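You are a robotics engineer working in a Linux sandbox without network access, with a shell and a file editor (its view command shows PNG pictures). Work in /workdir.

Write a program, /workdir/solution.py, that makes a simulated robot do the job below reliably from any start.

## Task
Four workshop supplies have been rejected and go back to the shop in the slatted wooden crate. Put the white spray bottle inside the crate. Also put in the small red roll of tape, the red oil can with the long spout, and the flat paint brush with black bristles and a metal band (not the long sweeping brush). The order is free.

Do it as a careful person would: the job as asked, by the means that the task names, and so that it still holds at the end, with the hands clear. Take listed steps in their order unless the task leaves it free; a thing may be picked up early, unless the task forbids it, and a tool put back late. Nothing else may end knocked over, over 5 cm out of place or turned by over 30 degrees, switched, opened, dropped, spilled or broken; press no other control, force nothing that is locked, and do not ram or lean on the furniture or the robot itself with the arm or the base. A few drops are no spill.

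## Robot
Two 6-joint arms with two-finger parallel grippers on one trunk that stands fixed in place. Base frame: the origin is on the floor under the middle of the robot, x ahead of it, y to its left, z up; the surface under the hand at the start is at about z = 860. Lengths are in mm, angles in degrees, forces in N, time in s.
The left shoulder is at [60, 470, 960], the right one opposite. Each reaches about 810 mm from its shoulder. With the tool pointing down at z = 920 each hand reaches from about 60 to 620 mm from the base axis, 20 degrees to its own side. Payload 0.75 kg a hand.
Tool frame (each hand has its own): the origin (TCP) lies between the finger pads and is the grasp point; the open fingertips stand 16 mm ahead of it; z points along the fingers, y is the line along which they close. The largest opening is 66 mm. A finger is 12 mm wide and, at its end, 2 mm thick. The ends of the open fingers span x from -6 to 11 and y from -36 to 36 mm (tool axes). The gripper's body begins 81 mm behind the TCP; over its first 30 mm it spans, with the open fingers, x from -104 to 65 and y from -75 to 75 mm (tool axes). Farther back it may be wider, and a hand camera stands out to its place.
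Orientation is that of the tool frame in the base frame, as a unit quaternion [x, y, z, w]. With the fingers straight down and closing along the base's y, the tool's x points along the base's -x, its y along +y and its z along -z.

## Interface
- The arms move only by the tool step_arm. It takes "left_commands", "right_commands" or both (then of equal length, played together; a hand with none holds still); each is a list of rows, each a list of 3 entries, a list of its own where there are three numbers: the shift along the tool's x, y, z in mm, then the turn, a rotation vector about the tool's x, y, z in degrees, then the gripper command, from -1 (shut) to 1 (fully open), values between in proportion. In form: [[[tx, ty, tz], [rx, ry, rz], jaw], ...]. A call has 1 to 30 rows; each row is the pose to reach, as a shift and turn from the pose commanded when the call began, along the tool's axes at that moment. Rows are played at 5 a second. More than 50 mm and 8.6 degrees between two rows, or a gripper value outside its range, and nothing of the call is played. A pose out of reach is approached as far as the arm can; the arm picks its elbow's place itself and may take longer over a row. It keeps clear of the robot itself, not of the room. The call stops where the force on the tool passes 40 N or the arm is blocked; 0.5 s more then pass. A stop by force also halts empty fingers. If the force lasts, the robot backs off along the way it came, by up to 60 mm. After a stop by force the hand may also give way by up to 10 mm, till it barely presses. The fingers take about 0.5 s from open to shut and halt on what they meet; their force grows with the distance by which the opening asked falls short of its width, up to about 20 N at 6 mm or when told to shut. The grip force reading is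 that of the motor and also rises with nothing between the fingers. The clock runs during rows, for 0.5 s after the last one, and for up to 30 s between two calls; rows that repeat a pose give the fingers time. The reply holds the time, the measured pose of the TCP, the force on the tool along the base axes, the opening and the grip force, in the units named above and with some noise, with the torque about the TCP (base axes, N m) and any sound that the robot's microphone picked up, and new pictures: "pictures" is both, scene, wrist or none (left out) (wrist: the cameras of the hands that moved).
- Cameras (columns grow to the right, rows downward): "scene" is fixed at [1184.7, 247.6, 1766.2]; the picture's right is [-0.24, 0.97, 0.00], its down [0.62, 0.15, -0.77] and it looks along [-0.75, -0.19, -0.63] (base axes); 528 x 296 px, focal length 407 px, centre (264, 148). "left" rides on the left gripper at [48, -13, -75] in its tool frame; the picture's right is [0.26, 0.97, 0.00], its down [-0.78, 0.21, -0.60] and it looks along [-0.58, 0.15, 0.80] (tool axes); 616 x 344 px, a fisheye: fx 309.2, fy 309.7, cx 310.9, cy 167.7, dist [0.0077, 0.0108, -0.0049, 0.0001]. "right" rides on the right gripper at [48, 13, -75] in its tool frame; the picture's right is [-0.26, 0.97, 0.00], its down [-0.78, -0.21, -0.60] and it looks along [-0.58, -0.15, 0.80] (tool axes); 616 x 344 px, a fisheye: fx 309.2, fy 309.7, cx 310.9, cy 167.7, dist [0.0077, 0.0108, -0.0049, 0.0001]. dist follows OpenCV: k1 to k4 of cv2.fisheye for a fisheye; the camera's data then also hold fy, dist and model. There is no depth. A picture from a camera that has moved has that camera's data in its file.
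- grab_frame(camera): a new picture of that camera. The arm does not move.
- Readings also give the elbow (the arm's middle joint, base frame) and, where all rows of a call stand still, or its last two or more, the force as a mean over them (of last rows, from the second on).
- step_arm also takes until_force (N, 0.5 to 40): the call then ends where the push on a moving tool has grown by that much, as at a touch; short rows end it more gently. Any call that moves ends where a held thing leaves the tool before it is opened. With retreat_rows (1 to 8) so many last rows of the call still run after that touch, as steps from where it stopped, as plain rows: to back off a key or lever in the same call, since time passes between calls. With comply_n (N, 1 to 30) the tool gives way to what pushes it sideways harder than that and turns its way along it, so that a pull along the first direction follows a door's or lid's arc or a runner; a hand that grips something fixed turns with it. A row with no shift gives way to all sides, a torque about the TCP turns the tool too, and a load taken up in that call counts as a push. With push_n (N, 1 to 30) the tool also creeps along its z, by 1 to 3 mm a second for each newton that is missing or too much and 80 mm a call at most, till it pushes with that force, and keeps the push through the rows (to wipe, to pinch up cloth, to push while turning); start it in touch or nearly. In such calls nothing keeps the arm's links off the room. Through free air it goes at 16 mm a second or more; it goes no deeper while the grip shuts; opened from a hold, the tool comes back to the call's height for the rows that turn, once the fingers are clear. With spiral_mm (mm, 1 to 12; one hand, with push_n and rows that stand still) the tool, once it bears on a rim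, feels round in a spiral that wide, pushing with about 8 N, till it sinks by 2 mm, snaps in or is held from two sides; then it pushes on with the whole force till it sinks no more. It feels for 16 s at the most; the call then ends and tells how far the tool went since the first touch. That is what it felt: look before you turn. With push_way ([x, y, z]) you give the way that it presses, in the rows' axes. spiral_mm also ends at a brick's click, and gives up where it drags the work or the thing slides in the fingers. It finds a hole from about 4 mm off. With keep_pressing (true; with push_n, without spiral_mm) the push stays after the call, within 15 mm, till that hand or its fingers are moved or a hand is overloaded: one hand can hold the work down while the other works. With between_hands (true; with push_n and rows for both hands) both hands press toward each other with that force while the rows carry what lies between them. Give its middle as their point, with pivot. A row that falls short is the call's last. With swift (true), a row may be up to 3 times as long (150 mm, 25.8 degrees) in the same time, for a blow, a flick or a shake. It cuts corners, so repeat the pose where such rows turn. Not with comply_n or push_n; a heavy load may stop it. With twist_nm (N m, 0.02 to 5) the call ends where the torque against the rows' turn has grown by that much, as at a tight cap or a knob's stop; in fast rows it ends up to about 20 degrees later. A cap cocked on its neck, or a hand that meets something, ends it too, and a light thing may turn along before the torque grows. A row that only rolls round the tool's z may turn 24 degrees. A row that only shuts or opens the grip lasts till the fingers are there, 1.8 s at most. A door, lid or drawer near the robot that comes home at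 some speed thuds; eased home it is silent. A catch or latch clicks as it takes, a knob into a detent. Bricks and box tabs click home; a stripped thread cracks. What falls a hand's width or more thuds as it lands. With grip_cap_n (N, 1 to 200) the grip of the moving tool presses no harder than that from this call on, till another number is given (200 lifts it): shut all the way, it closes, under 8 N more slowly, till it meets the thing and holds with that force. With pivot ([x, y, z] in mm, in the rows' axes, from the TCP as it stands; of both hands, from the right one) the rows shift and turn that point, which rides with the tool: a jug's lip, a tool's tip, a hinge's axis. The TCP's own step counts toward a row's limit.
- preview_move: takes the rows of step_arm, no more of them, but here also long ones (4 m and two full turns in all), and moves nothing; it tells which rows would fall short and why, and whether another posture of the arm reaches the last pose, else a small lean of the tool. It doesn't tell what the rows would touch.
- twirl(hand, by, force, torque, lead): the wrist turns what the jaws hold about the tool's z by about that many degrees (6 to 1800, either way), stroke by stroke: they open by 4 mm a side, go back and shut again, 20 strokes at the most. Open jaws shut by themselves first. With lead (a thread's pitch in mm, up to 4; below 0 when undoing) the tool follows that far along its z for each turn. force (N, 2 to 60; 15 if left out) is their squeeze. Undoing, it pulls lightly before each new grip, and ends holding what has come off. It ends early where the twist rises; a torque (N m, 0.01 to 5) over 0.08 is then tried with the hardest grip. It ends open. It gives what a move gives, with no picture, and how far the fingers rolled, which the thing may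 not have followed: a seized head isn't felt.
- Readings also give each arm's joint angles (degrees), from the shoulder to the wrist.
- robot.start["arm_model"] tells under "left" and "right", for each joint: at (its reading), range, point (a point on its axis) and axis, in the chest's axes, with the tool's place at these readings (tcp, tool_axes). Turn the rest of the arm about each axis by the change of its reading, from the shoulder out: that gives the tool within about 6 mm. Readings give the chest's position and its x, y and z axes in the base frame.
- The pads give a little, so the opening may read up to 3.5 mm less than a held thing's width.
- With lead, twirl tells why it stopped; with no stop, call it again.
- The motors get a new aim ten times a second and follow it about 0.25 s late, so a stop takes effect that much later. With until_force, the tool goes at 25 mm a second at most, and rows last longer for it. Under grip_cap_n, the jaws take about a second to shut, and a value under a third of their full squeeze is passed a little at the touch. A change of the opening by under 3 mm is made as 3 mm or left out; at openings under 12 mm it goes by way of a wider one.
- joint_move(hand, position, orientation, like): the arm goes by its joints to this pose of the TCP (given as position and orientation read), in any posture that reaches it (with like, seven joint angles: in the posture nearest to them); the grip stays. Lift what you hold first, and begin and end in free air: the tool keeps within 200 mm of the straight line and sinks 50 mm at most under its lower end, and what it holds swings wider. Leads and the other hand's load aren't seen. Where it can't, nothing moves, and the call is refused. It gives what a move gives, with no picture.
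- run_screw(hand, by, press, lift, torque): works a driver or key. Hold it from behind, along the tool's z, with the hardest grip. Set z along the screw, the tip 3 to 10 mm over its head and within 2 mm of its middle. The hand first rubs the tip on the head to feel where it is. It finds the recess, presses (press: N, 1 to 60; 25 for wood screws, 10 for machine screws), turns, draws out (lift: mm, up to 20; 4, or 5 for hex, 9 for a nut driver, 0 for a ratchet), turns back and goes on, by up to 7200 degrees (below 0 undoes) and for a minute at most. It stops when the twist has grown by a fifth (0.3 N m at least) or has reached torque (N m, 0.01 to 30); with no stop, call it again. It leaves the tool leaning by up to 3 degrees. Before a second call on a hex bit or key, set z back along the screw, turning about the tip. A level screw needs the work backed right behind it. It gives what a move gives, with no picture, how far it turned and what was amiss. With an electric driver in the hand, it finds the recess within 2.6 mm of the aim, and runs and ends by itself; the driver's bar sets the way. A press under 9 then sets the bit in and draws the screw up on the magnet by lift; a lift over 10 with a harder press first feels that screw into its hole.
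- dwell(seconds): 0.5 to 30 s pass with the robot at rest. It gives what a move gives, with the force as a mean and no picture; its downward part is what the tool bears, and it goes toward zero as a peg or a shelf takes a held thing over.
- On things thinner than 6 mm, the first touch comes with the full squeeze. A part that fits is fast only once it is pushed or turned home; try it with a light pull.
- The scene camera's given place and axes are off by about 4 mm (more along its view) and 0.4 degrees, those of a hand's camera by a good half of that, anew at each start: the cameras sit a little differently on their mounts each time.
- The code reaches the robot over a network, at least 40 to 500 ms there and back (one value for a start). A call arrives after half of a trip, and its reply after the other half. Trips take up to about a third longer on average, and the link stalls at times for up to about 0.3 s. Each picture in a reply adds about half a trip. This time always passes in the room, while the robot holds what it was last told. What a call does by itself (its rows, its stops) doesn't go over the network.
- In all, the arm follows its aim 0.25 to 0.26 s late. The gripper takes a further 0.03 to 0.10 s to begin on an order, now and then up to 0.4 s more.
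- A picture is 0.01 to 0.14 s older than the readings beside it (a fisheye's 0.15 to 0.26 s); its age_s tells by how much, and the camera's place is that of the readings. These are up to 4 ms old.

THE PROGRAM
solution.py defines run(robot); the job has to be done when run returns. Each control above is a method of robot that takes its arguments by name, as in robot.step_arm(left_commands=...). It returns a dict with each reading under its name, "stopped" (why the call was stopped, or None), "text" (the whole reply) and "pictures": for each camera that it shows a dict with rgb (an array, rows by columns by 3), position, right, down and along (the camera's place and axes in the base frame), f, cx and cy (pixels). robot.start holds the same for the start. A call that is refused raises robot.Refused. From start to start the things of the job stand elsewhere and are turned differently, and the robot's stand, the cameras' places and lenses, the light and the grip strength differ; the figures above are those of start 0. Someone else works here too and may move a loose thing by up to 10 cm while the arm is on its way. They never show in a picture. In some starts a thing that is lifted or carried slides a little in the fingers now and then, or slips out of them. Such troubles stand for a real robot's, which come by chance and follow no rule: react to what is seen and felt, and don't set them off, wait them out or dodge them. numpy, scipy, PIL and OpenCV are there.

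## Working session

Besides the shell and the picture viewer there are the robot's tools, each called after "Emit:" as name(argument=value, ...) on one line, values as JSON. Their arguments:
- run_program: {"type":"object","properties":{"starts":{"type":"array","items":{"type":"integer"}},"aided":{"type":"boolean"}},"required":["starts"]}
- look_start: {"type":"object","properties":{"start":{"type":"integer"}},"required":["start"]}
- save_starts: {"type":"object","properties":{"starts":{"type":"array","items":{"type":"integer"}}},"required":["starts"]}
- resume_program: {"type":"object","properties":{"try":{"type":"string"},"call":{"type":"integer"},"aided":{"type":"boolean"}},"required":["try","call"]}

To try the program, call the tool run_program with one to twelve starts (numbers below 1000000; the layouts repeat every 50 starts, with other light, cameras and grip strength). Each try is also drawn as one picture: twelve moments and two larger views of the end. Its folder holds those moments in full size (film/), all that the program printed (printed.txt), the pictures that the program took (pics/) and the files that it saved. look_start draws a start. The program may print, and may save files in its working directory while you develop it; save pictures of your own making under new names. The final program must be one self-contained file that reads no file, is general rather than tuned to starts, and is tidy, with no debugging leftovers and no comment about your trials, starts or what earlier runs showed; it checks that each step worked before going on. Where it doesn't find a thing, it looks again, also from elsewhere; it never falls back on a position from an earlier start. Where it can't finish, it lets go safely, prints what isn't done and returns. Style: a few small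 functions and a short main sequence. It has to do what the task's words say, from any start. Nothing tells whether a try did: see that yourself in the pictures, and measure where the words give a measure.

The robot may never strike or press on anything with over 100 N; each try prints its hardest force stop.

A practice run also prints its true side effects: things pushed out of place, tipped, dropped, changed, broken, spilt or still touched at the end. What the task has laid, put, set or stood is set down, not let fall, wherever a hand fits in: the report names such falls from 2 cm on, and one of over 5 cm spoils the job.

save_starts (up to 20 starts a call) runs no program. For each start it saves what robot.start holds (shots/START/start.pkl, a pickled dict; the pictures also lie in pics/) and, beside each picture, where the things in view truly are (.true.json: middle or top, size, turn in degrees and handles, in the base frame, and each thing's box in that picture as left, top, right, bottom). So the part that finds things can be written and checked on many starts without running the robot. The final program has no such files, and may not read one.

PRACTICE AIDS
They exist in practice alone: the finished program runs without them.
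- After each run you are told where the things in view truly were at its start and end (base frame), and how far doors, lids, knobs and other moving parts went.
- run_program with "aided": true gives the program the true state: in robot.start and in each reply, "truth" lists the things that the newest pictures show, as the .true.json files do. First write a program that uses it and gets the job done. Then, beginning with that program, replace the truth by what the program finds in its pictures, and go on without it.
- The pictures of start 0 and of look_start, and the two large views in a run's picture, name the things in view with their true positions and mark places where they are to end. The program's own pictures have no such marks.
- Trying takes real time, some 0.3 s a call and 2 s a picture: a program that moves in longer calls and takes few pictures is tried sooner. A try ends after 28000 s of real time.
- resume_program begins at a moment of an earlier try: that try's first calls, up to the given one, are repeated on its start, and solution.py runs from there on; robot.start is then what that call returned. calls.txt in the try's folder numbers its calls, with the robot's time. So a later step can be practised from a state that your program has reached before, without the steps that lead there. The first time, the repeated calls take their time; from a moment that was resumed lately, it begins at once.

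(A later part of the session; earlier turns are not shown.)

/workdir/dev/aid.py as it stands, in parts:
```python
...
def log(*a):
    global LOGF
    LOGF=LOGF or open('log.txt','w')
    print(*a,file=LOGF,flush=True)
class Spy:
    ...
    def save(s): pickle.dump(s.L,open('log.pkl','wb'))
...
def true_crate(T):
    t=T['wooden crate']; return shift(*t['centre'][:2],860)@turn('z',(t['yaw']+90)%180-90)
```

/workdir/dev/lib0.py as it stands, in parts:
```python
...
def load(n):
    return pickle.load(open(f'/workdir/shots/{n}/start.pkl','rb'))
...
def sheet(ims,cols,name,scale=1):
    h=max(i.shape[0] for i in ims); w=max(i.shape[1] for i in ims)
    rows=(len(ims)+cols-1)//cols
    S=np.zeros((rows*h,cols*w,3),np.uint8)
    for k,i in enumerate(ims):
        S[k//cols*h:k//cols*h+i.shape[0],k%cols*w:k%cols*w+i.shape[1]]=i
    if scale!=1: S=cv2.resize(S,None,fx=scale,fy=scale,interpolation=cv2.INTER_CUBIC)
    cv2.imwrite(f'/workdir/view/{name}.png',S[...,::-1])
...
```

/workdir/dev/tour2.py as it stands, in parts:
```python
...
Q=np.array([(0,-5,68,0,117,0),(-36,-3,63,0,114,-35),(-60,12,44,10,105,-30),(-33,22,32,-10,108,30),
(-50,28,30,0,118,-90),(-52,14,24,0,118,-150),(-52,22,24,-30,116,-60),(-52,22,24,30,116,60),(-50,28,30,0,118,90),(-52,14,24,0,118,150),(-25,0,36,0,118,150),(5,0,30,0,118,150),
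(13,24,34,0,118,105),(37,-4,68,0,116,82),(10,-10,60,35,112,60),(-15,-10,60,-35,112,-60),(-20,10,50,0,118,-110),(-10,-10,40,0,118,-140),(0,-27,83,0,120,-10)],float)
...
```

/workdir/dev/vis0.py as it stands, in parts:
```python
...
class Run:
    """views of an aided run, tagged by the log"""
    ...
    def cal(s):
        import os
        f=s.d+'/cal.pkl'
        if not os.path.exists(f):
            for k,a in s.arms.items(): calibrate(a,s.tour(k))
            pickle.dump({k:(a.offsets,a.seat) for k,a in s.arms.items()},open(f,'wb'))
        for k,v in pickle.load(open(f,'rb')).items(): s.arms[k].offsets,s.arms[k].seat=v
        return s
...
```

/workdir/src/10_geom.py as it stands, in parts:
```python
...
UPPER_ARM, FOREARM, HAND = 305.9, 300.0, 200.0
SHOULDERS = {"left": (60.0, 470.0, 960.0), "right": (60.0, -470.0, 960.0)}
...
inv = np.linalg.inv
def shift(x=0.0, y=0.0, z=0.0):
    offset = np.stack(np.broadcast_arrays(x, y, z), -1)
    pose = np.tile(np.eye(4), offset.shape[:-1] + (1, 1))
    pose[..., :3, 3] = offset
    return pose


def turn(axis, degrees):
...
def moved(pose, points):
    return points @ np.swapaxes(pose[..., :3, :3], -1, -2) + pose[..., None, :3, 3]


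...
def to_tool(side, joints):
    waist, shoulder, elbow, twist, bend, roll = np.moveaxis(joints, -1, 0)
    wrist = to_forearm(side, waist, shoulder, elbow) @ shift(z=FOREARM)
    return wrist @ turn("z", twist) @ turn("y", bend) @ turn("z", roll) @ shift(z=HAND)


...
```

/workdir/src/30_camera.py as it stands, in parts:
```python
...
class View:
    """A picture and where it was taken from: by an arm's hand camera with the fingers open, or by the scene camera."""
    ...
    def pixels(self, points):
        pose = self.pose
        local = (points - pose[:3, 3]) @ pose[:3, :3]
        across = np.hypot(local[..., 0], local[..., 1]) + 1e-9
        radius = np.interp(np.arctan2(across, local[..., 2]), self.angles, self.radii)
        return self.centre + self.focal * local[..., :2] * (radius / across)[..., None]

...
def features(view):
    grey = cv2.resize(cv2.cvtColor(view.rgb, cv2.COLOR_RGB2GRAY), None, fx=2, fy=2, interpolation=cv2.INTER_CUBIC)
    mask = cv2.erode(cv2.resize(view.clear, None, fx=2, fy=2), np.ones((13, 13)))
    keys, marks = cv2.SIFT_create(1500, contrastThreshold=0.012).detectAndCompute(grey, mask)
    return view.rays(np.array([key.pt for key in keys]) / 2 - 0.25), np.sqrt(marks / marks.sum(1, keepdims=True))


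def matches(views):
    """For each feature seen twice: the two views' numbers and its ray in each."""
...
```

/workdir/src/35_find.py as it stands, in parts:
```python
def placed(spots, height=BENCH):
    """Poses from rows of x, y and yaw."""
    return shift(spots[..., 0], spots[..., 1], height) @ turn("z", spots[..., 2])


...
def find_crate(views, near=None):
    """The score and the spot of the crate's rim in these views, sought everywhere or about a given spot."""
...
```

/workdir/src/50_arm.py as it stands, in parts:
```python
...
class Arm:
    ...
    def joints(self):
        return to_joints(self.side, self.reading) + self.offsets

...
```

```bash
cd /workdir/dev; export OMP_NUM_THREADS=1; cat > ba2.py <<'E'
from vis0 import *
def tracks(V):
    F=[features(v) for v in V]; par={}
    def fnd(a):
        while par.setdefault(a,a)!=a: a=par[a]
        return a
    for i in range(len(V)):
        for j in range(i):
            dist=np.sqrt(np.maximum(2-2*F[i][1]@F[j][1].T,0)); b=dist.argmin(1); n1,n2=np.partition(dist,1,axis=1)[:,:2].T
            ok=(n1<.75*n2)&(dist.argmin(0)[b]==np.arange(len(b))); a,b=np.nonzero(ok)[0],b[ok]
            if len(a)<15: continue
            ca,cb=F[i][0][a],F[j][0][b]
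            E,m=cv2.findEssentialMat(ca[:,:2]/ca[:,2:],cb[:,:2]/cb[:,2:],np.eye(3),cv2.RANSAC,.999,.004)
            if m is None or m.sum()<15: continue
            for x,y in zip(a[m[:,0]>0],b[m[:,0]>0]): par[fnd((i,x))]=fnd((j,y))
    G={}
    for a in list(par): G.setdefault(fnd(a),[]).append(a)
    return F,[g for g in G.values() if len(g)>=3 and len({a for a,_ in g})==len(g)]
def ba(V,F,G):
    P=np.array([v.pose for v in V]); C=P[:,:3,3]; D=[f[0]@p[:3,:3].T for f,p in zip(F,P)]
    ci,pi,dd,X=[],[],[],[]
    for g in G:
        A=np.array([np.eye(3)-np.outer(D[a][b],D[a][b]) for a,b in g]); c=C[[a for a,_ in g]]
        if np.linalg.eigvalsh(A.mean(0))[0]<.006: continue
        x=np.linalg.solve(A.sum(0),np.einsum('nij,nj->i',A,c)); v=x-c; v/=np.linalg.norm(v,axis=1,keepdims=True)
        if (v*np.array([D[a][b] for a,b in g])).sum(1).min()<.995 or np.linalg.norm(x-c,axis=1).min()<120: continue
        for a,b in g: ci.append(a); pi.append(len(X)); dd.append(D[a][b])
        X.append(x)
    ci,pi,dd,X=map(np.array,(ci,pi,dd,X)); n=len(V); x=np.zeros((n,6))
    sk=lambda a: np.cross(np.eye(3)[None],a[:,None])
    for it in range(40):
        R=Rotation.from_rotvec(x[:,:3],degrees=True); c=C+x[:,3:]
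        d=R[ci].apply(dd); v=X[pi]-c[ci]; L=np.linalg.norm(v,axis=1,keepdims=True); u=v/L
        r=(u-d)*310; e=np.linalg.norm(r,axis=1); sg=max(.6,10*.8**it); w=1/(1+(e/sg)**2)/.25
        Jx=(np.eye(3)-u[:,:,None]*u[:,None])/L[:,:,None]*310
        Jc=np.concatenate([sk(d)*310*np.pi/180,-Jx],2)
        U=np.zeros((n,6,6)); np.add.at(U,ci,np.einsum('n,nij,nik->njk',w,Jc,Jc))
        W_=np.zeros((len(X),3,3)); np.add.at(W_,pi,np.einsum('n,nij,nik->njk',w,Jx,Jx)); W_+=np.eye(3)*1e-5
        W=np.zeros((n,len(X),6,3)); W[ci,pi]=np.einsum('n,nij,nik->njk',w,Jc,Jx)
        gc=np.zeros((n,6)); np.add.at(gc,ci,np.einsum('n,nij,ni->nj',w,Jc,r)); gx=np.zeros((len(X),3)); np.add.at(gx,pi,np.einsum('n,nij,ni->nj',w,Jx,r))
        pr=np.array([1/4]*3+[1/100]*3); U+=np.diag(pr); gc+=pr*x
        Vi=np.linalg.inv(W_); WV=np.einsum('cpij,pjk->cpik',W,Vi)
        S=-(WV.transpose(0,2,1,3).reshape(n*6,-1)@W.transpose(0,2,1,3).reshape(n*6,-1).T)
        for k in range(n): S[6*k:6*k+6,6*k:6*k+6]+=U[k]
        dc=-np.linalg.solve(S,(gc-np.einsum('cpik,pk->ci',WV,gx)).ravel()).reshape(n,6)
        X=X-np.einsum('pjk,pk->pj',Vi,gx+np.einsum('cpij,ci->pj',W,dc)); x=x+dc
    good=e<1.5; Q=P.copy(); Q[:,:3,:3]=Rotation.from_rotvec(x[:,:3],degrees=True).as_matrix()@P[:,:3,:3]; Q[:,:3,3]+=x[:,3:]
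    return Q,x,X,np.bincount(ci[good],minlength=n),np.median(e),np.bincount(pi[good],minlength=len(X))
RUNS9=sorted(glob.glob('/workdir/runs/009_*'),key=lambda d:int(d.split('start')[-1]))
if __name__=='__main__':
  for d in RUNS9:
    R=Run(d).cal(); V=R.V; F,G=tracks(V); Q,x,X,cnt,med,pc=ba(V,F,G)
    print(R.n,len(X),med,[a.offsets for a in R.arms.values()])
    if R.n==17:
        for v,a,c in zip(V,x,cnt): print(v.cam[0],c,v.joints.round(),a)
    pickle.dump((Q,X,cnt,pc,F),open(d+'/ba.pkl','wb'))
E
time python ba2.py
```

```text
3 1372 0.1890155628168499 [array([-0. ,  0.2, -0.5, -2.1,  0.7,  1.6]), array([ 0. , -0.1, -0.4, -2.9, -0.4, -0.8])]
6 1595 0.18706634040963066 [array([ 0. , -0.1,  0.5,  1.3, -1. , -2.1]), array([ 0. , -0.1,  0.2, -0.3,  1. , -2.8])]
9 1402 0.19796990680666138 [array([0. , 0. , 0. , 0.6, 2.6, 0.9]), array([ 0. ,  0.2,  0.5,  1.4, -2.1, -0.2])]
17 1441 0.20507447900423847 [array([-0. ,  0.4, -0.1, -1.5, -1.3,  0.4]), array([ 0. ,  0.4, -0.1,  3.1,  2.4,  3.5])]
l 454 [ -0.  -5.  68.   0. 117.   0.] [ 0.1  0.3  0.2 -4.1 -1.1 -0.2]
l 339 [-36.  -3.  63.   0. 114. -35.] [-0.2  0.3  0.2 -2.8  1.5 -0.3]
l 150 [-61.  12.  44.  10. 105. -30.] [-0.5  0.4  0.2 -0.5  3.8  0.3]
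l 131 [-33.  22.  32. -10. 107.  30.] [-0.4  0.4  0.1 -2.3  3.2 -1.6]
l 106 [-50.  28.  30.   0. 118. -90.] [-0.3  0.4  0.1 -2.4  3.4  0.6]
l 178 [ -52.   14.   24.   -0.  118. -150.] [-0.2  0.5  0.1 -0.8  2.1  0.4]
l 21 [-52.  22.  25. -30. 116. -60.] [-0.2  0.3  0.3  0.2  1.3 -1.5]
l 112 [-52.  22.  23.  29. 116.  60.] [-0.4  0.6  0.   0.2  4.2  0. ]
l 3 [-50.  28.  30.   0. 118.  90.] [ 0.   1.   0.4 -2.3  1.3  4.7]
l 81 [-52.  14.  23.  -0. 118. 150.] [-0.3  0.7  0.1  1.8  2.9  0.8]
l 106 [-25.  -0.  37.   0. 118. 150.] [ 0.1  0.7  0.1  1.5 -1.7 -0. ]
l 227 [  5.  -1.  32.  -0. 117. 150.] [-0.   0.9  0.   3.   0.1  2. ]
l 188 [ 14.  24.  34.  -0. 118. 105.] [-0.1  0.6  0.  -1.4  0.7 -0.8]
l 241 [ 37.  -4.  68.  -0. 116.  82.] [ 0.2  0.6  0.1 -2.8 -1.5  1.4]
l 213 [ 10. -10.  60.  35. 112.  60.] [ 0.   0.4  0.1 -2.9 -1.   0.9]
l 258 [-15. -10.  60. -35. 112. -60.] [ 0.1  0.3  0.3 -2.7 -1.5  0. ]
l 159 [ -20.   10.   50.   -0.  118. -110.] [ 0.1  0.4  0.2 -3.1 -1.5 -1.1]
l 159 [ -10.  -10.   40.   -0.  118. -140.] [ 0.1  0.6  0.2 -0.5 -1.7  0.4]
l 273 [  0. -27.  83.  -0. 120. -10.] [ 0.1  0.3  0.2 -3.9 -1.3 -0.4]
l 171 [10.  5. 90.  0. 85.  0.] [ 0.2  0.3  0.2 -6.  -1.8 -0.5]
l 77 [12. 12. 92. -0. 68. 60.] [-0.1  0.4  0.1 -6.   0.7 -0.4]
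l 65 [ 15.  30.  65.  -0.  82. 100.] [-0.1  0.4  0.1 -4.9  1.4 -1.2]
l 462 [ -0.  -5.  68.  -0. 117.   0.] [ 0.   0.3  0.2 -4.3 -0.7 -0.4]
r 339 [  0.  -5.  68.  -0. 117.  -0.] [ 0.1 -0.6 -1.1  1.5  0.6 -0.2]
r 183 [ 36.  -3.  63.   0. 114.  35.] [ 0.2 -0.6 -1.   4.2 -0.7 -0.2]
r 35 [ 60.  12.  44. -10. 105.  30.] [ 0.  -0.6 -1.   6.4 -0.1 -0.6]
r 77 [ 33.  23.  31.  10. 109. -30.] [ 0.  -0.5 -1.   3.4 -2.7  2.9]
r 39 [ 50.  28.  30.  -0. 118.  90.] [ 0.1 -0.7 -1.   6.5 -2.4  0.4]
r 56 [ 52.  15.  23.  -0. 119. 150.] [-0.1 -0.6 -1.   5.3 -0.9 -1.8]
r 22 [ 52.  21.  25.  30. 115.  60.] [ 0.  -0.7 -1.   7.5  1.1 -2.8]
r 61 [ 52.  22.  23. -30. 117. -61.] [ 0.  -0.6 -1.   4.1 -1.4 -0.3]
r 0 [ 50.  29.  29.   0. 119. -90.] [0. 0. 0. 0. 0. 0.]
r 30 [  52.   15.   23.   -0.  118. -150.] [ 0.  -0.5 -1.1  4.5 -2.2 -1.1]
r 26 [  26.    0.   36.   -1.  118. -150.] [ 0.1 -0.6 -1.1  0.4 -1.8 -0.8]
r 63 [  -5.   -0.   29.   -0.  118. -150.] [ 0.1 -0.5 -1.1 -2.1  0.1 -0. ]
r 133 [ -13.   25.   34.   -0.  118. -105.] [ 0.1 -0.6 -1.1 -3.  -1.9  1.9]
r 124 [-37.  -4.  68.  -0. 116. -82.] [ 0.1 -0.6 -1.1 -2.1  3.4 -1.1]
r 222 [-10. -10.  60. -35. 112. -60.] [ 0.2 -0.7 -1.1 -1.5  1.9 -3.5]
r 128 [ 15. -10.  60.  34. 112.  60.] [ 0.1 -0.6 -1.   2.8  0.3 -1.5]
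r 52 [ 20.  10.  50.   0. 118. 110.] [-0.2 -0.6 -1.   2.9 -0.9  0. ]
r 127 [ 11. -10.  40.  -1. 118. 141.] [ 0.4 -0.7 -1.1  0.  -2.7 -0.5]
r 198 [ -0. -27.  83.   0. 120.  10.] [ 0.1 -0.7 -1.2  3.2  3.4 -2.2]
r 89 [-11.   5.  90.   0.  85.  -1.] [ 0.1 -0.6 -1.1  1.4 -0.2  1.6]
r 70 [-12.  12.  92.  -0.  68. -60.] [ 0.2 -0.6 -1.1  0.3 -1.7  2.7]
r 30 [ -15.   30.   65.   -0.   82. -100.] [ 0.3 -0.2 -1.   0.7 -4.5  4.6]
r 340 [ -0.  -4.  68.  -0. 118.  -1.] [ 0.1 -0.6 -1.1  1.   0.6 -0.8]
real	1m53.834s
user	2m0.716s
sys	0m9.231s
```

```bash
cd /workdir/dev; export OMP_NUM_THREADS=1; cat > ba3.py <<'E'
from ba2 import *
np.set_printoptions(precision=2,suppress=True,linewidth=220)
def se3(v):
    P=shift(*v[3:6]); P[:3,:3]=Rotation.from_rotvec(v[:3],degrees=True).as_matrix(); return P
def torques(q):
    s=np.sin(np.radians(np.cumsum(q[:,[1,2,4]],axis=1)))*(UPPER_ARM,FOREARM,HAND)
    return np.cumsum(s[:,::-1],axis=1)[:,::-1]/500
for d in RUNS9:
    R=Run(d); Q,X,cnt,pc,F=pickle.load(open(d+'/ba.pkl','rb'))
    for side,arm in R.arms.items():
        I=np.array([i for i,v in enumerate(R.V) if v.cam==side and cnt[i]>45]); q=np.array([R.V[i].joints for i in I]); S=shift(*SHOULDERS[side])
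        allq=np.array([v.joints for v in R.V]); dirn=np.sign(np.diff(allq,axis=0,prepend=allq[:1]))[I]
        for model in (0,1,2):
            def G(v): return S@se3(v[12:18])@inv(S)
            def res(v):
                qq=q+v[:6]
                if model>=1: qq=qq.copy(); qq[:,[1,2,4]]+=torques(q)*v[19:22]
                if model>=2: qq=qq+dirn*v[22:28]
                P=to_tool(side,qq)@arm.mount@se3(v[6:12]); P[:,:3,3]=(P[:,:3,3]-S[:3,3])*(1+v[18]/100)+S[:3,3]; P=G(v)@P
                e=inv(P)@Q[I]
                return np.r_[(Rotation.from_matrix(e[:,:3,:3]).as_rotvec(degrees=True)/.07).ravel(),e[:,:3,3].ravel()/.7,v[0]*10,v[6:9]/.3,v[9:12]/2,v[19:]/2]
            v=least_squares(res,np.zeros(28),loss='soft_l1').x; r=res(v); n=3*len(I)
            Y=moved(inv(G(v)),X[pc>=3]); Y=(Y-S[:3,3])/(1+v[18]/100)+S[:3,3]
            Y=Y[(np.abs(Y[:,2]-860)<25)&(Y[:,1]*S[1,3]>0)&(Y[:,0]<720)]; A=np.c_[np.ones(len(Y)),(Y[:,:2]-(400,S[1,3]))*np.pi/180]
            pl=least_squares(lambda p:A@p-Y[:,2]+860,np.zeros(3),loss='cauchy',f_scale=1.5).x
            print(R.n,side[0],model,'rms %.2f deg %.1f mm'%(r[:n].std()*.07,r[n:2*n].std()*.7),'off',v[1:6],'seat',v[6:12],'sc %.1f'%v[18],'plane',pl,len(Y),v[19:22] if model else '',v[22:] if model>1 else '')
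E
time python ba3.py
```

```text
3 l 0 rms 0.09 deg 0.9 mm off [-0.57  0.04 -2.07  0.58  1.46] seat [-0.06  0.06  0.04  0.34  2.22 -1.64] sc -0.0 plane [7.12 1.64 0.34] 205  
3 l 1 rms 0.09 deg 0.9 mm off [-0.46 -0.43 -2.08  0.62  1.46] seat [-0.08  0.06  0.03  0.35  2.25 -1.64] sc 0.0 plane [7.66 1.66 0.32] 204 [-0.17  0.74 -0.17] 
3 l 2 rms 0.09 deg 0.9 mm off [-0.35  0.01 -2.09  0.54  1.44] seat [-0.07  0.06  0.04  0.37  1.81 -1.26] sc -0.2 plane [5.8  1.65 0.31] 205 [-0.28 -0.05  0.43] [ 0.01  0.07  0.06  0.01 -0.01 -0.01]
3 r 0 rms 0.06 deg 0.8 mm off [-0.5  -0.13 -2.92 -0.39 -0.71] seat [ 0.12  0.    0.04 -2.47  2.05  1.91] sc 0.5 plane [5.03 0.46 0.47] 288  
3 r 1 rms 0.06 deg 0.7 mm off [-0.42 -0.24 -2.91 -0.37 -0.72] seat [ 0.12  0.01  0.05 -2.47  2.12  1.86] sc 0.5 plane [5.45 0.47 0.49] 288 [-0.14  0.18 -0.16] 
3 r 2 rms 0.06 deg 0.7 mm off [-0.46 -0.39 -2.92 -0.32 -0.72] seat [ 0.11  0.01  0.05 -2.45  2.28  1.82] sc 0.6 plane [6.19 0.49 0.48] 287 [-0.16  0.45 -0.48] [ 0.02 -0.02 -0.04  0.03 -0.    0.01]
6 l 0 rms 0.08 deg 0.7 mm off [ 0.04  0.49  1.3  -0.96 -2.1 ] seat [-0.09 -0.08 -0.04 -0.74 -0.16 -0.9 ] sc 0.1 plane [-2.12  0.24 -0.02] 362  
6 l 1 rms 0.08 deg 0.7 mm off [ 0.12  0.15  1.28 -0.93 -2.1 ] seat [-0.1  -0.09 -0.05 -0.75 -0.15 -0.88] sc 0.1 plane [-1.76  0.21 -0.06] 357 [-0.14  0.57 -0.22] 
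6 l 2 rms 0.08 deg 0.7 mm off [ 0.15  0.35  1.26 -0.99 -2.09] seat [-0.1  -0.09 -0.05 -0.74 -0.18 -0.92] sc 0.0 plane [-2.38  0.22 -0.03] 362 [-0.1   0.2   0.08] [-0.03  0.02  0.04 -0.    0.01 -0.01]
6 r 0 rms 0.12 deg 1.4 mm off [-0.31  0.3  -0.27  1.07 -2.76] seat [ 0.14  0.18  0.12  0.41  2.62 -0.38] sc 0.3 plane [3.12 0.31 0.26] 237  
6 r 1 rms 0.12 deg 1.4 mm off [-0.24  0.55 -0.26  1.05 -2.75] seat [ 0.15  0.19  0.12  0.39  2.71 -0.41] sc 0.4 plane [3.47 0.3  0.28] 237 [-0.13 -0.41  0.09] 
6 r 2 rms 0.11 deg 1.4 mm off [-0.27  0.86 -0.25  1.06 -2.73] seat [ 0.15  0.19  0.12  0.42  2.74 -0.36] sc 0.4 plane [3.33 0.31 0.3 ] 237 [-0.08 -0.94  0.08] [ 0.01  0.01  0.02  0.01 -0.04  0.01]
9 l 0 rms 0.14 deg 0.9 mm off [-0.65  0.4   0.61  2.5   0.85] seat [ 0.29 -0.01 -0.04  1.78  1.73  0.04] sc -0.3 plane [ 6.53  0.93 -0.24] 268  
9 l 1 rms 0.14 deg 0.9 mm off [-0.48 -0.15  0.57  2.61  0.85] seat [ 0.25 -0.03 -0.05  1.76  1.83 -0.05] sc -0.2 plane [ 7.45  0.94 -0.29] 266 [-0.29  0.88 -0.72] 
9 l 2 rms 0.14 deg 0.9 mm off [-0.45 -0.06  0.55  2.59  0.83] seat [ 0.24 -0.03 -0.05  1.74  1.63  0.13] sc -0.3 plane [ 6.74  0.95 -0.31] 268 [-0.29  0.72 -0.63] [-0.01  0.02  0.03 -0.   -0.03  0.  ]
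9 r 0 rms 0.08 deg 1.1 mm off [-0.38  0.87  1.39 -2.11 -0.18] seat [-0.37  0.1   0.03  2.52  0.82 -1.9 ] sc 0.3 plane [ 2.01 -0.2   0.12] 163  
9 r 1 rms 0.09 deg 1.1 mm off [-0.38  1.25  1.4  -2.12 -0.18] seat [-0.36  0.1   0.03  2.53  0.84 -1.95] sc 0.3 plane [ 2.   -0.22  0.13] 163 [-0.01 -0.66  0.02] 
9 r 2 rms 0.08 deg 1.1 mm off [-0.42  1.36  1.41 -2.11 -0.13] seat [-0.37  0.11  0.04  2.55  0.9  -2.05] sc 0.4 plane [ 2.1  -0.24  0.14] 163 [ 0.01 -0.74 -0.26] [ 0.   -0.01 -0.03  0.05 -0.03 -0.02]
17 l 0 rms 0.07 deg 0.7 mm off [-0.11  0.01 -1.41 -1.29  0.45] seat [-0.39 -0.12 -0.06 -1.09 -2.51 -3.52] sc -0.4 plane [-0.05  0.82 -0.09] 295  
17 l 1 rms 0.07 deg 0.7 mm off [ 0.04 -0.4  -1.43 -1.25  0.46] seat [-0.4  -0.13 -0.07 -1.07 -2.49 -3.43] sc -0.4 plane [ 0.52  0.86 -0.15] 296 [-0.26  0.67 -0.17] 
17 l 2 rms 0.06 deg 0.7 mm off [ 0.03 -0.02 -1.46 -1.31  0.47] seat [-0.4  -0.14 -0.07 -1.05 -2.48 -3.5 ] sc -0.4 plane [-0.13  0.83 -0.14] 296 [-0.17  0.01  0.1 ] [-0.01  0.02  0.04  0.02 -0.02 -0.02]
17 r 0 rms 0.08 deg 0.8 mm off [0.27 0.14 3.12 2.43 3.73] seat [ 0.09  0.07  0.03  0.76 -0.06 -5.24] sc -0.5 plane [-2.88 -0.27 -0.22] 206  
17 r 1 rms 0.07 deg 0.8 mm off [0.21 0.31 3.12 2.42 3.73] seat [ 0.1   0.06  0.03  0.78 -0.07 -5.18] sc -0.6 plane [-3.09 -0.27 -0.23] 206 [ 0.11 -0.29  0.01] 
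17 r 2 rms 0.07 deg 0.8 mm off [0.07 0.17 3.11 2.45 3.72] seat [ 0.1   0.06  0.03  0.85  0.04 -5.1 ] sc -0.5 plane [-2.74 -0.26 -0.24] 207 [ 0.31 -0.02 -0.23] [ 0.02 -0.04 -0.01  0.    0.01 -0.  ]
real	0m3.412s
user	0m3.286s
sys	0m0.108s
```

```bash
cd /workdir/dev; export OMP_NUM_THREADS=1; cat > ba4.py <<'E'
from ba2 import *
np.set_printoptions(precision=2,suppress=True,linewidth=220)
def se3(v):
    P=shift(*v[3:6]); P[:3,:3]=Rotation.from_rotvec(v[:3],degrees=True).as_matrix(); return P
View.pose=property(lambda s:s.P)
a=np.linspace(-.85,.85,30); PTS=[];DIR=[]
for x in (-200,-191,191,200): PTS+= [(x,130*t,210) for t in a]; DIR+=[(0,1,0)]*30
for y in (-150,-141,141,150): PTS+= [(180*t,y,210) for t in a]; DIR+=[(1,0,0)]*30
PTS=np.array(PTS,float); DIR=np.array(DIR,float)
def edge_score(V,C,sc,sig):
    tot=0; X=moved(C,PTS*sc); X2=moved(C,(PTS+DIR)*sc)
    for v in V:
        p=v.pixels(X); t=v.pixels(X2)-p; t/=np.linalg.norm(t,axis=1,keepdims=True)
        g=cv2.remap(v.g[sig],p[None].astype(np.float32),None,cv2.INTER_LINEAR)[0]
        gn=g[:,0]*t[:,1]-g[:,1]*t[:,0]; gt=g[:,0]*t[:,0]+g[:,1]*t[:,1]
        tot+=((gn**2-gt**2)/(gn**2+gt**2+(.06/sig)**2)).sum()
    return tot
for d in RUNS9:
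    R=Run(d); Q,X,cnt,pc,F=pickle.load(open(d+'/ba.pkl','rb')); T=true_crate(R.V[0].T)
    for v,P in zip(R.V,Q):
        v.P=P; L=np.log(v.rgb.mean(-1)+12).astype(np.float32); v.g={}
        for sig in (2,1):
            B=cv2.GaussianBlur(L,(0,0),sig*.8); v.g[sig]=np.dstack(np.gradient(B)[::-1])*cv2.erode(v.clear,np.ones((7,7)))[...,None]
    for side,arm in R.arms.items():
        I=np.array([i for i,v in enumerate(R.V) if v.cam==side and cnt[i]>45]); q=np.array([R.V[i].joints for i in I]); S=shift(*SHOULDERS[side])
        def G(v): return S@se3(v[12:18])@inv(S)
        def pose(v,q): return to_tool(side,q+v[:6])@arm.mount@se3(v[6:12])
        def res(v):
            P=pose(v,q); P[:,:3,3]=(P[:,:3,3]-S[:3,3])*(1+v[18]/100)+S[:3,3]; e=inv(G(v)@P)@Q[I]
            return np.r_[(Rotation.from_matrix(e[:,:3,:3]).as_rotvec(degrees=True)/.07).ravel(),e[:,:3,3].ravel()/.7,v[0]*10,v[6:9]/.3,v[9:12]/2]
        w=least_squares(res,np.zeros(19),loss='soft_l1').x
        V=[v for v in R.V if v.cam==side]
        for v in V: v.P=pose(w,v.joints)
        s0,c=find_crate(V); C0=placed(c)@shift(z=210); best=None
        for z in (-8,0,8):
          for ty in (-1.2,0,1.2):
            x=np.array([0,ty,0,0,0,z],float); U=np.array([.3,.3,.3,1,1,1])
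            for sig in (2,1):
                r=minimize(lambda x:-edge_score(V,C0@se3(x*U)@shift(z=-210),1,sig),x/U,method='BFGS',options=dict(eps=.05,maxiter=15)); x=r.x*U
            if best is None or r.fun<best[0]: best=r.fun,x
        C=C0@se3(best[1])@shift(z=-210); B=inv(S)@T@inv(C)@S
        print(R.n,side[0],'flat find',round(s0,2),c-(*T[:2,3],np.degrees(np.arctan2(T[1,0],T[0,0]))),'| 6dof %.0f'%-best[0],'base rot',Rotation.from_matrix(B[:3,:3]).as_rotvec(degrees=True),'shift',B[:3,3],'crate err',((C-T)@[0,0,210,1])[:3],'off',w[1:6])
        np.save(d+'/w_%s.npy'%side,np.r_[w,B.ravel()])
E
time python ba4.py
```

```text
3 l flat find 0.5 [-5.76 -7.1  -0.72] | 6dof 1078 base rot [-0.17  0.46  0.51] shift [ 1.96  1.12 -0.9 ] crate err [-6.56 -5.08  2.97] off [-0.57  0.04 -2.07  0.58  1.46]
3 r flat find 0.37 [ 9.74  0.39 -0.97] | 6dof 699 base rot [-0.58  0.51  0.8 ] shift [-3.04  2.92  3.41] crate err [ 9.38 -9.88  5.63] off [-0.5  -0.13 -2.92 -0.39 -0.71]
6 l flat find 0.46 [-3.08  7.06  0.38] | 6dof 787 base rot [ 0.16 -0.62 -0.09] shift [-3.66 -1.79  2.84] crate err [ 5.57  2.78 -6.48] off [ 0.04  0.49  1.3  -0.96 -2.1 ]
6 r flat find 0.51 [-3.42 -1.41  0.26] | 6dof 837 base rot [-0.08  0.09 -0.17] shift [ 2.55  2.76 -0.07] crate err [-3.96 -1.57  1.34] off [-0.31  0.3  -0.27  1.07 -2.76]
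9 l flat find 0.49 [-7.24  0.28  0.39] | 6dof 910 base rot [-0.05  0.45 -0.54] shift [12.11  1.39  0.39] crate err [-8.34  1.96  2.06] off [-0.65  0.4   0.61  2.5   0.85]
9 r flat find 0.47 [-4.94  0.65  0.55] | 6dof 951 base rot [ 0.18 -0.14 -0.75] shift [-7.06  2.66 -0.34] crate err [ 1.41  2.67 -2.  ] off [-0.38  0.87  1.39 -2.11 -0.18]
17 l flat find 0.51 [-1.2  -4.46 -0.5 ] | 6dof 901 base rot [-0.21  0.46  0.27] shift [-3.57  4.15  4.58] crate err [ 0.02 -6.74 -2.95] off [-0.11  0.01 -1.41 -1.29  0.45]
17 r flat find 0.37 [-24.61   8.89   1.05] | 6dof 1002 base rot [ 0.57 -0.33 -0.85] shift [ 9.31 -3.07  0.91] crate err [-14.42  10.76  -7.35] off [0.27 0.14 3.12 2.43 3.73]
real	1m32.412s
user	1m31.406s
sys	0m1.286s
```

```bash
cd /workdir/dev; export OMP_NUM_THREADS=1; cat > ba5.py <<'E'
from ba2 import *
np.set_printoptions(precision=2,suppress=True,linewidth=220)
def se3(v):
    P=shift(*v[3:6]); P[:3,:3]=Rotation.from_rotvec(v[:3],degrees=True).as_matrix(); return P
def tool(side,q,tw=0,dl=(0,0,0)):
    w,s,e,t,b,r=q.T
    return shift(*SHOULDERS[side])@turn('z',w)@turn('y',s)@shift(z=UPPER_ARM+dl[0])@turn('z',tw)@turn('y',e)@shift(z=FOREARM+dl[1])@turn('z',t)@turn('y',b)@turn('z',r)@shift(z=HAND+dl[2])
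def relens(rays,v):
    th=np.arccos(rays[...,2:]); xy=rays[...,:2]/np.sin(th)*th
    xy=(xy-v[2:4]/310)*(1+v[0]/100+v[1]/100*th**2); th=np.linalg.norm(xy,axis=-1,keepdims=True)
    return np.concatenate([xy/th*np.sin(th),np.cos(th)],-1)
if __name__=='__main__':
  for d in RUNS9:
    R=Run(d).cal()
    for side,arm in R.arms.items():
        V=[v for v in R.V if v.cam==side]; f=d+'/m_%s.pkl'%side
        import os
        if not os.path.exists(f): pickle.dump(matches(V),open(f,'wb'))
        numbers,rays=pickle.load(open(f,'rb')); q=np.array([v.joints for v in V])
        for model in (0,1,2):
            spread=np.array([.01,2,2,3,3,3]+[.3]*3+[2]*3+[2*(model>0)]*2+[3*(model>0)]*2+[1*(model>1)]+[3*(model>1)]*2)
            def mis(g):
                v=g*spread; P=(tool(side,q+v[:6],v[16],(v[17],v[18],0))@arm.mount@se3(v[6:12]))[numbers]
                a,b=np.einsum("nkij,nkj->kni",P[...,:3,:3],relens(rays,v[12:16])); base=P[:,1,:3,3]-P[:,0,:3,3]
                n=np.cross(base,a+b); n/=np.linalg.norm(n,axis=1,keepdims=True)
                return 310*((a-b)*n).sum(1)
            g=np.zeros(19); g[1:6]=arm.offsets[1:]/spread[1:6]
            for sc in (3,2,1,.7,.7,.5,.5):
                w=1/(1+(mis(g)/sc)**2)/(2*sc); r=least_squares(lambda v:np.r_[mis(v)*w,v],g,max_nfev=3); g=r.x
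            e=np.abs(mis(g)); v=g*spread; sd=np.sqrt(np.diag(inv(r.jac.T@r.jac)))*spread
            print(R.n,side[0],model,len(e),(e<.5).sum(),'off',v[1:6],'seat',v[6:12],'lens',v[12:16],v[16:])
        print('      sd',sd)
E
time python ba5.py
```

```text
3 l 0 10126 5052 off [-0.16 -0.36 -2.06  0.7   1.57] seat [-0.04  0.07  0.06  0.53  1.01  0.32] lens [0. 0. 0. 0.] [0. 0. 0.]
3 l 1 10126 5126 off [-0.09 -0.42 -2.05  0.73  1.73] seat [-0.09 -0.11 -0.07  0.36  0.99 -0.26] lens [-0.21  0.17 -1.49  0.26] [0. 0. 0.]
3 l 2 10126 5156 off [-0.13 -0.38 -2.05  0.74  1.75] seat [-0.11 -0.13 -0.08  0.4   0.85 -0.34] lens [-0.23  0.16 -1.62  0.44] [-0.01 -0.12  1.03]
      sd [0.01 0.06 0.05 0.01 0.02 0.3  0.04 0.18 0.24 0.27 0.74 0.59 0.07 0.04 0.37 0.26 0.04 1.95 1.92]
3 r 0 12824 7247 off [-0.34 -0.3  -2.9  -0.38 -0.78] seat [ 0.15 -0.03  0.02 -2.31  1.58  3.08] lens [0. 0. 0. 0.] [0. 0. 0.]
3 r 1 12824 7254 off [-0.32 -0.33 -2.9  -0.37 -0.78] seat [ 0.19 -0.04  0.02 -2.33  1.41  2.83] lens [-0.05  0.03 -0.05 -0.23] [0. 0. 0.]
3 r 2 12824 7267 off [-0.41 -0.22 -2.9  -0.37 -0.81] seat [ 0.14 -0.    0.05 -2.36  1.5   2.52] lens [-0.1   0.05  0.25  0.03] [ 0.05 -0.88  0.73]
      sd [0.01 0.05 0.04 0.01 0.02 0.3  0.04 0.18 0.24 0.27 0.73 0.59 0.06 0.04 0.35 0.26 0.03 1.95 1.92]
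6 l 0 15973 10307 off [-0.05  0.5   1.31 -0.95 -2.1 ] seat [-0.06 -0.04 -0.03 -1.23  0.28 -1.45] lens [0. 0. 0. 0.] [0. 0. 0.]
6 l 1 15973 10390 off [ 0.01  0.46  1.31 -0.94 -2.03] seat [-0.11 -0.13 -0.1  -1.14  0.72 -2.84] lens [-0.27  0.07 -0.64  0.46] [0. 0. 0.]
6 l 2 15973 10393 off [-0.06  0.53  1.31 -0.94 -2.02] seat [-0.13 -0.14 -0.1  -1.11  0.42 -2.68] lens [-0.28  0.06 -0.67  0.59] [-0.02  0.46  1.24]
      sd [0.01 0.05 0.04 0.01 0.02 0.3  0.03 0.18 0.24 0.27 0.74 0.49 0.04 0.02 0.28 0.2  0.03 1.95 1.92]
6 r 0 11444 5520 off [-0.36  0.3  -0.32  1.03 -2.78] seat [0.17 0.17 0.08 0.23 2.55 0.21] lens [0. 0. 0. 0.] [0. 0. 0.]
6 r 1 11444 5549 off [-0.31  0.28 -0.32  1.03 -2.79] seat [ 0.09  0.17  0.09  0.22  2.76 -0.71] lens [-0.18  0.08  0.04  0.49] [0. 0. 0.]
6 r 2 11444 5564 off [-0.23  0.22 -0.32  1.03 -2.78] seat [ 0.11  0.17  0.09  0.26  2.46 -0.46] lens [-0.18  0.07  0.01  0.47] [0.06 1.7  0.56]
      sd [0.01 0.06 0.05 0.01 0.02 0.3  0.05 0.18 0.24 0.27 0.73 0.57 0.06 0.04 0.38 0.3  0.04 1.97 1.93]
9 l 0 11655 6316 off [-0.33  0.16  0.6   2.55  0.93] seat [ 0.3   0.02 -0.    1.35  0.69  1.81] lens [0. 0. 0. 0.] [0. 0. 0.]
9 l 1 11655 6415 off [-0.26  0.12  0.6   2.57  1.08] seat [ 0.2  -0.17 -0.14  1.24  0.97  1.01] lens [-0.23  0.13 -1.48  0.66] [0. 0. 0.]
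9 l 2 11655 6417 off [-0.32  0.17  0.6   2.58  1.1 ] seat [ 0.17 -0.18 -0.15  1.29  0.95  1.  ] lens [-0.24  0.12 -1.56  0.84] [ 0.01 -0.26  0.51]
      sd [0.01 0.05 0.04 0.01 0.02 0.3  0.04 0.18 0.24 0.26 0.73 0.55 0.06 0.04 0.35 0.25 0.04 1.94 1.92]
9 r 0 12164 6502 off [-0.07  0.56  1.39 -2.04 -0.24] seat [-0.32  0.12  0.05  1.79  0.63 -1.23] lens [0. 0. 0. 0.] [0. 0. 0.]
9 r 1 12164 6501 off [-0.07  0.56  1.4  -2.04 -0.19] seat [-0.33  0.06  0.    1.71  0.45 -1.24] lens [-0.03  0.04 -0.5   0.02] [0. 0. 0.]
9 r 2 12164 6517 off [-0.1   0.61  1.4  -2.04 -0.21] seat [-0.35  0.09  0.02  1.7   0.34 -1.31] lens [-0.06  0.04 -0.28  0.15] [0.07 0.13 0.82]
      sd [0.01 0.06 0.05 0.01 0.02 0.3  0.04 0.18 0.24 0.29 0.74 0.59 0.06 0.04 0.38 0.27 0.03 1.96 1.93]
17 l 0 15773 9805 off [-0.22  0.14 -1.42 -1.29  0.43] seat [-0.41 -0.1  -0.03 -1.55 -2.72 -3.21] lens [0. 0. 0. 0.] [0. 0. 0.]
17 l 1 15773 9901 off [-0.18  0.09 -1.42 -1.26  0.52] seat [-0.37 -0.21 -0.11 -1.47 -2.49 -4.34] lens [-0.22  0.06 -0.73 -0.05] [0. 0. 0.]
17 l 2 15773 9887 off [-0.25  0.17 -1.42 -1.26  0.53] seat [-0.4  -0.22 -0.12 -1.44 -2.45 -4.4 ] lens [-0.23  0.04 -0.83  0.12] [-0.04 -0.42  0.47]
      sd [0.01 0.05 0.04 0.01 0.02 0.3  0.03 0.18 0.24 0.29 0.75 0.51 0.05 0.03 0.3  0.23 0.03 1.94 1.91]
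17 r 0 10902 5020 off [ 0.42 -0.15  3.07  2.42  3.55] seat [ 0.09 -0.01  0.03  0.5   0.2  -5.92] lens [0. 0. 0. 0.] [0. 0. 0.]
17 r 1 10902 5010 off [ 0.4  -0.14  3.06  2.43  3.46] seat [ 0.08  0.1   0.1   0.76  0.15 -5.2 ] lens [0.07 0.04 0.92 0.07] [0. 0. 0.]
17 r 2 10902 5038 off [ 0.42 -0.18  3.06  2.44  3.47] seat [ 0.09  0.08  0.08  0.72 -0.31 -5.04] lens [0.05 0.05 0.74 0.01] [-0.08  1.25  0.92]
      sd [0.01 0.06 0.05 0.01 0.02 0.3  0.05 0.18 0.24 0.29 0.75 0.54 0.06 0.05 0.38 0.28 0.03 1.96 1.93]
real	1m11.057s
user	1m15.150s
sys	0m3.716s
```

```bash
cd /workdir/dev; export OMP_NUM_THREADS=1; cat > ba6.py <<'E'
from ba5 import *
ims=[]
for d in RUNS9:
    R=Run(d).cal()
    for side,arm in R.arms.items():
        V=[v for v in R.V if v.cam==side]; numbers,rays=pickle.load(open(d+'/m_%s.pkl'%side,'rb')); q=np.array([v.joints for v in V])
        spread=np.array([.01,2,2,3,3,3]+[.3]*3+[2,2,3])
        def geo(g):
            v=g*spread; P=(tool(side,q+v[:6])@arm.mount@se3(v[6:12]))[numbers]
            a,b=np.einsum("nkij,nkj->kni",P[...,:3,:3],rays); return a,b,P[:,0,:3,3],P[:,1,:3,3]-P[:,0,:3,3]
        def mis(g):
            a,b,c,base=geo(g); n=np.cross(base,a+b); n/=np.linalg.norm(n,axis=1,keepdims=True)
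            return 310*((a-b)*n).sum(1)
        g=np.zeros(12); g[1:6]=arm.offsets[1:]/spread[1:6]
        for sc in (3,2,1,.7,.7,.5,.5):
            w=1/(1+(mis(g)/sc)**2)/(2*sc); g=least_squares(lambda v:np.r_[mis(v)*w,v],g,max_nfev=3).x
        np.save(d+'/k_%s.npy'%side,g*spread)
        a,b,c,base=geo(g); n=np.cross(a,b); t=(np.cross(base,b)*n).sum(1)/(n*n).sum(1); X=c+a*t[:,None]
        ok=(np.abs(mis(g))<.6)&(np.linalg.norm(n,axis=1)>.3)&(np.abs(X[:,2]-865)<30); X=X[ok]
        im=np.zeros((330,450,3),np.uint8); s=1 if side=='left' else -1
        for p in X:
            col=cv2.applyColorMap(np.uint8([[np.clip(128+(p[2]-860)*10,0,255)]]),cv2.COLORMAP_JET)[0,0][::-1].tolist()
            cv2.circle(im,(int(p[1]*s*.42),int((850-p[0])*.42)),1,col,-1)
        im2=np.zeros((130,450,3),np.uint8); cv2.line(im2,(0,90),(450,90),(255,0,0))
        for p in X[X[:,1]*s>150]: im2[int(np.clip(90-(p[2]-860)*3,0,129)),int(np.clip((p[0]-100)*.6,0,449))]=255
        cv2.putText(im,'%d %s'%(R.n,side),(5,15),0,.5,(255,255,255)); ims.append(np.r_[im,im2])
sheet(ims,4,'a')
E
time python ba6.py
```

```text
real	0m25.758s
user	0m25.484s
sys	0m0.268s
```

View /workdir/view/a.png

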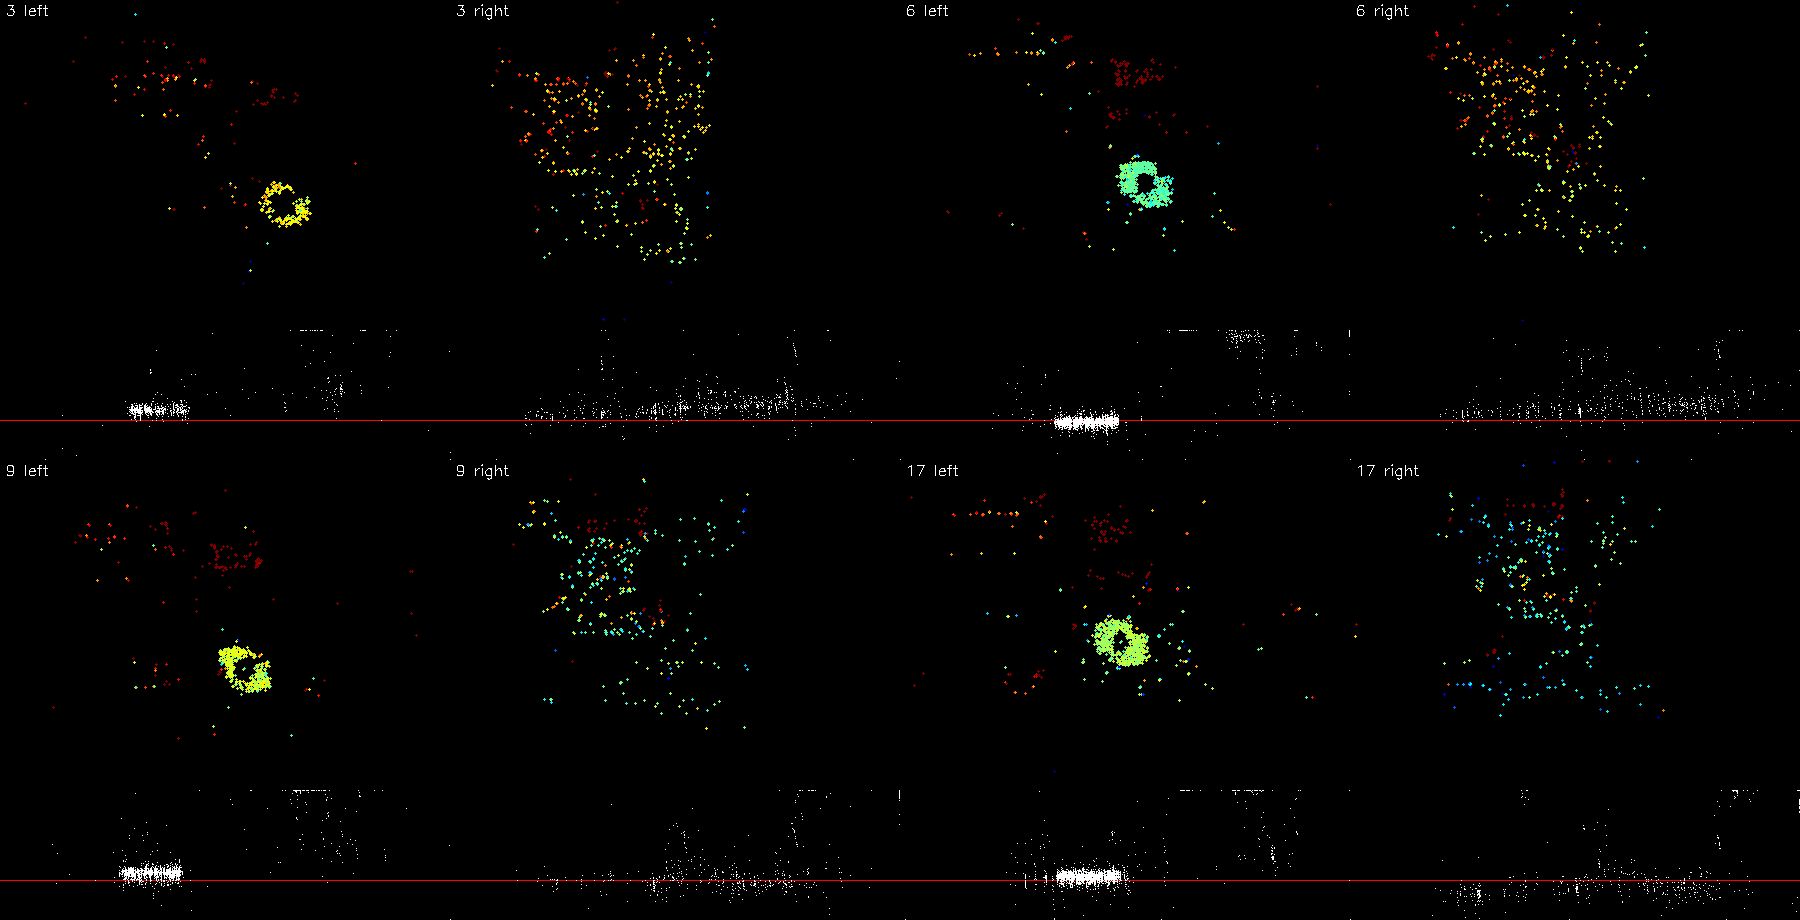

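```bash
cd /workdir/dev; export OMP_NUM_THREADS=1; cat > ba7.py <<'E'
from ba5 import *
d=[x for x in RUNS9 if x.endswith('t17')][0]; R=Run(d); side='right'; arm=R.arms[side]; k=np.load(d+'/k_%s.npy'%side); arm.offsets,arm.seat=k[:6],se3(k[6:]); arm.offsets[0]=-.85
V=[v for v in R.V if v.cam==side]; T=true_crate(V[0].T); ims=[]; a=np.linspace(-1,1,40)
for i in (2,3,4,6,7,8,9,10,12):
    v=V[i]; im=v.rgb.copy()
    for z,w in ((210,0),(210,9),(0,0)):
      for e in [np.c_[a*0+s*(200-w),a*(150-w),a*0+z] for s in (1,-1)]+[np.c_[a*(200-w),a*0+s*(150-w),a*0+z] for s in (1,-1)]:
        for p in v.pixels(moved(T,e)): cv2.circle(im,(int(np.clip(p[0],-9,999)*16),int(np.clip(p[1],-9,999)*16)),14,(0,0,255) if z else (255,0,0),-1,cv2.LINE_AA,4)
    cv2.putText(im,str(i),(5,15),0,.5,(255,255,0)); ims.append(im)
sheet(ims,3,'a')
E
python ba7.py
```

```text
(no output)
```

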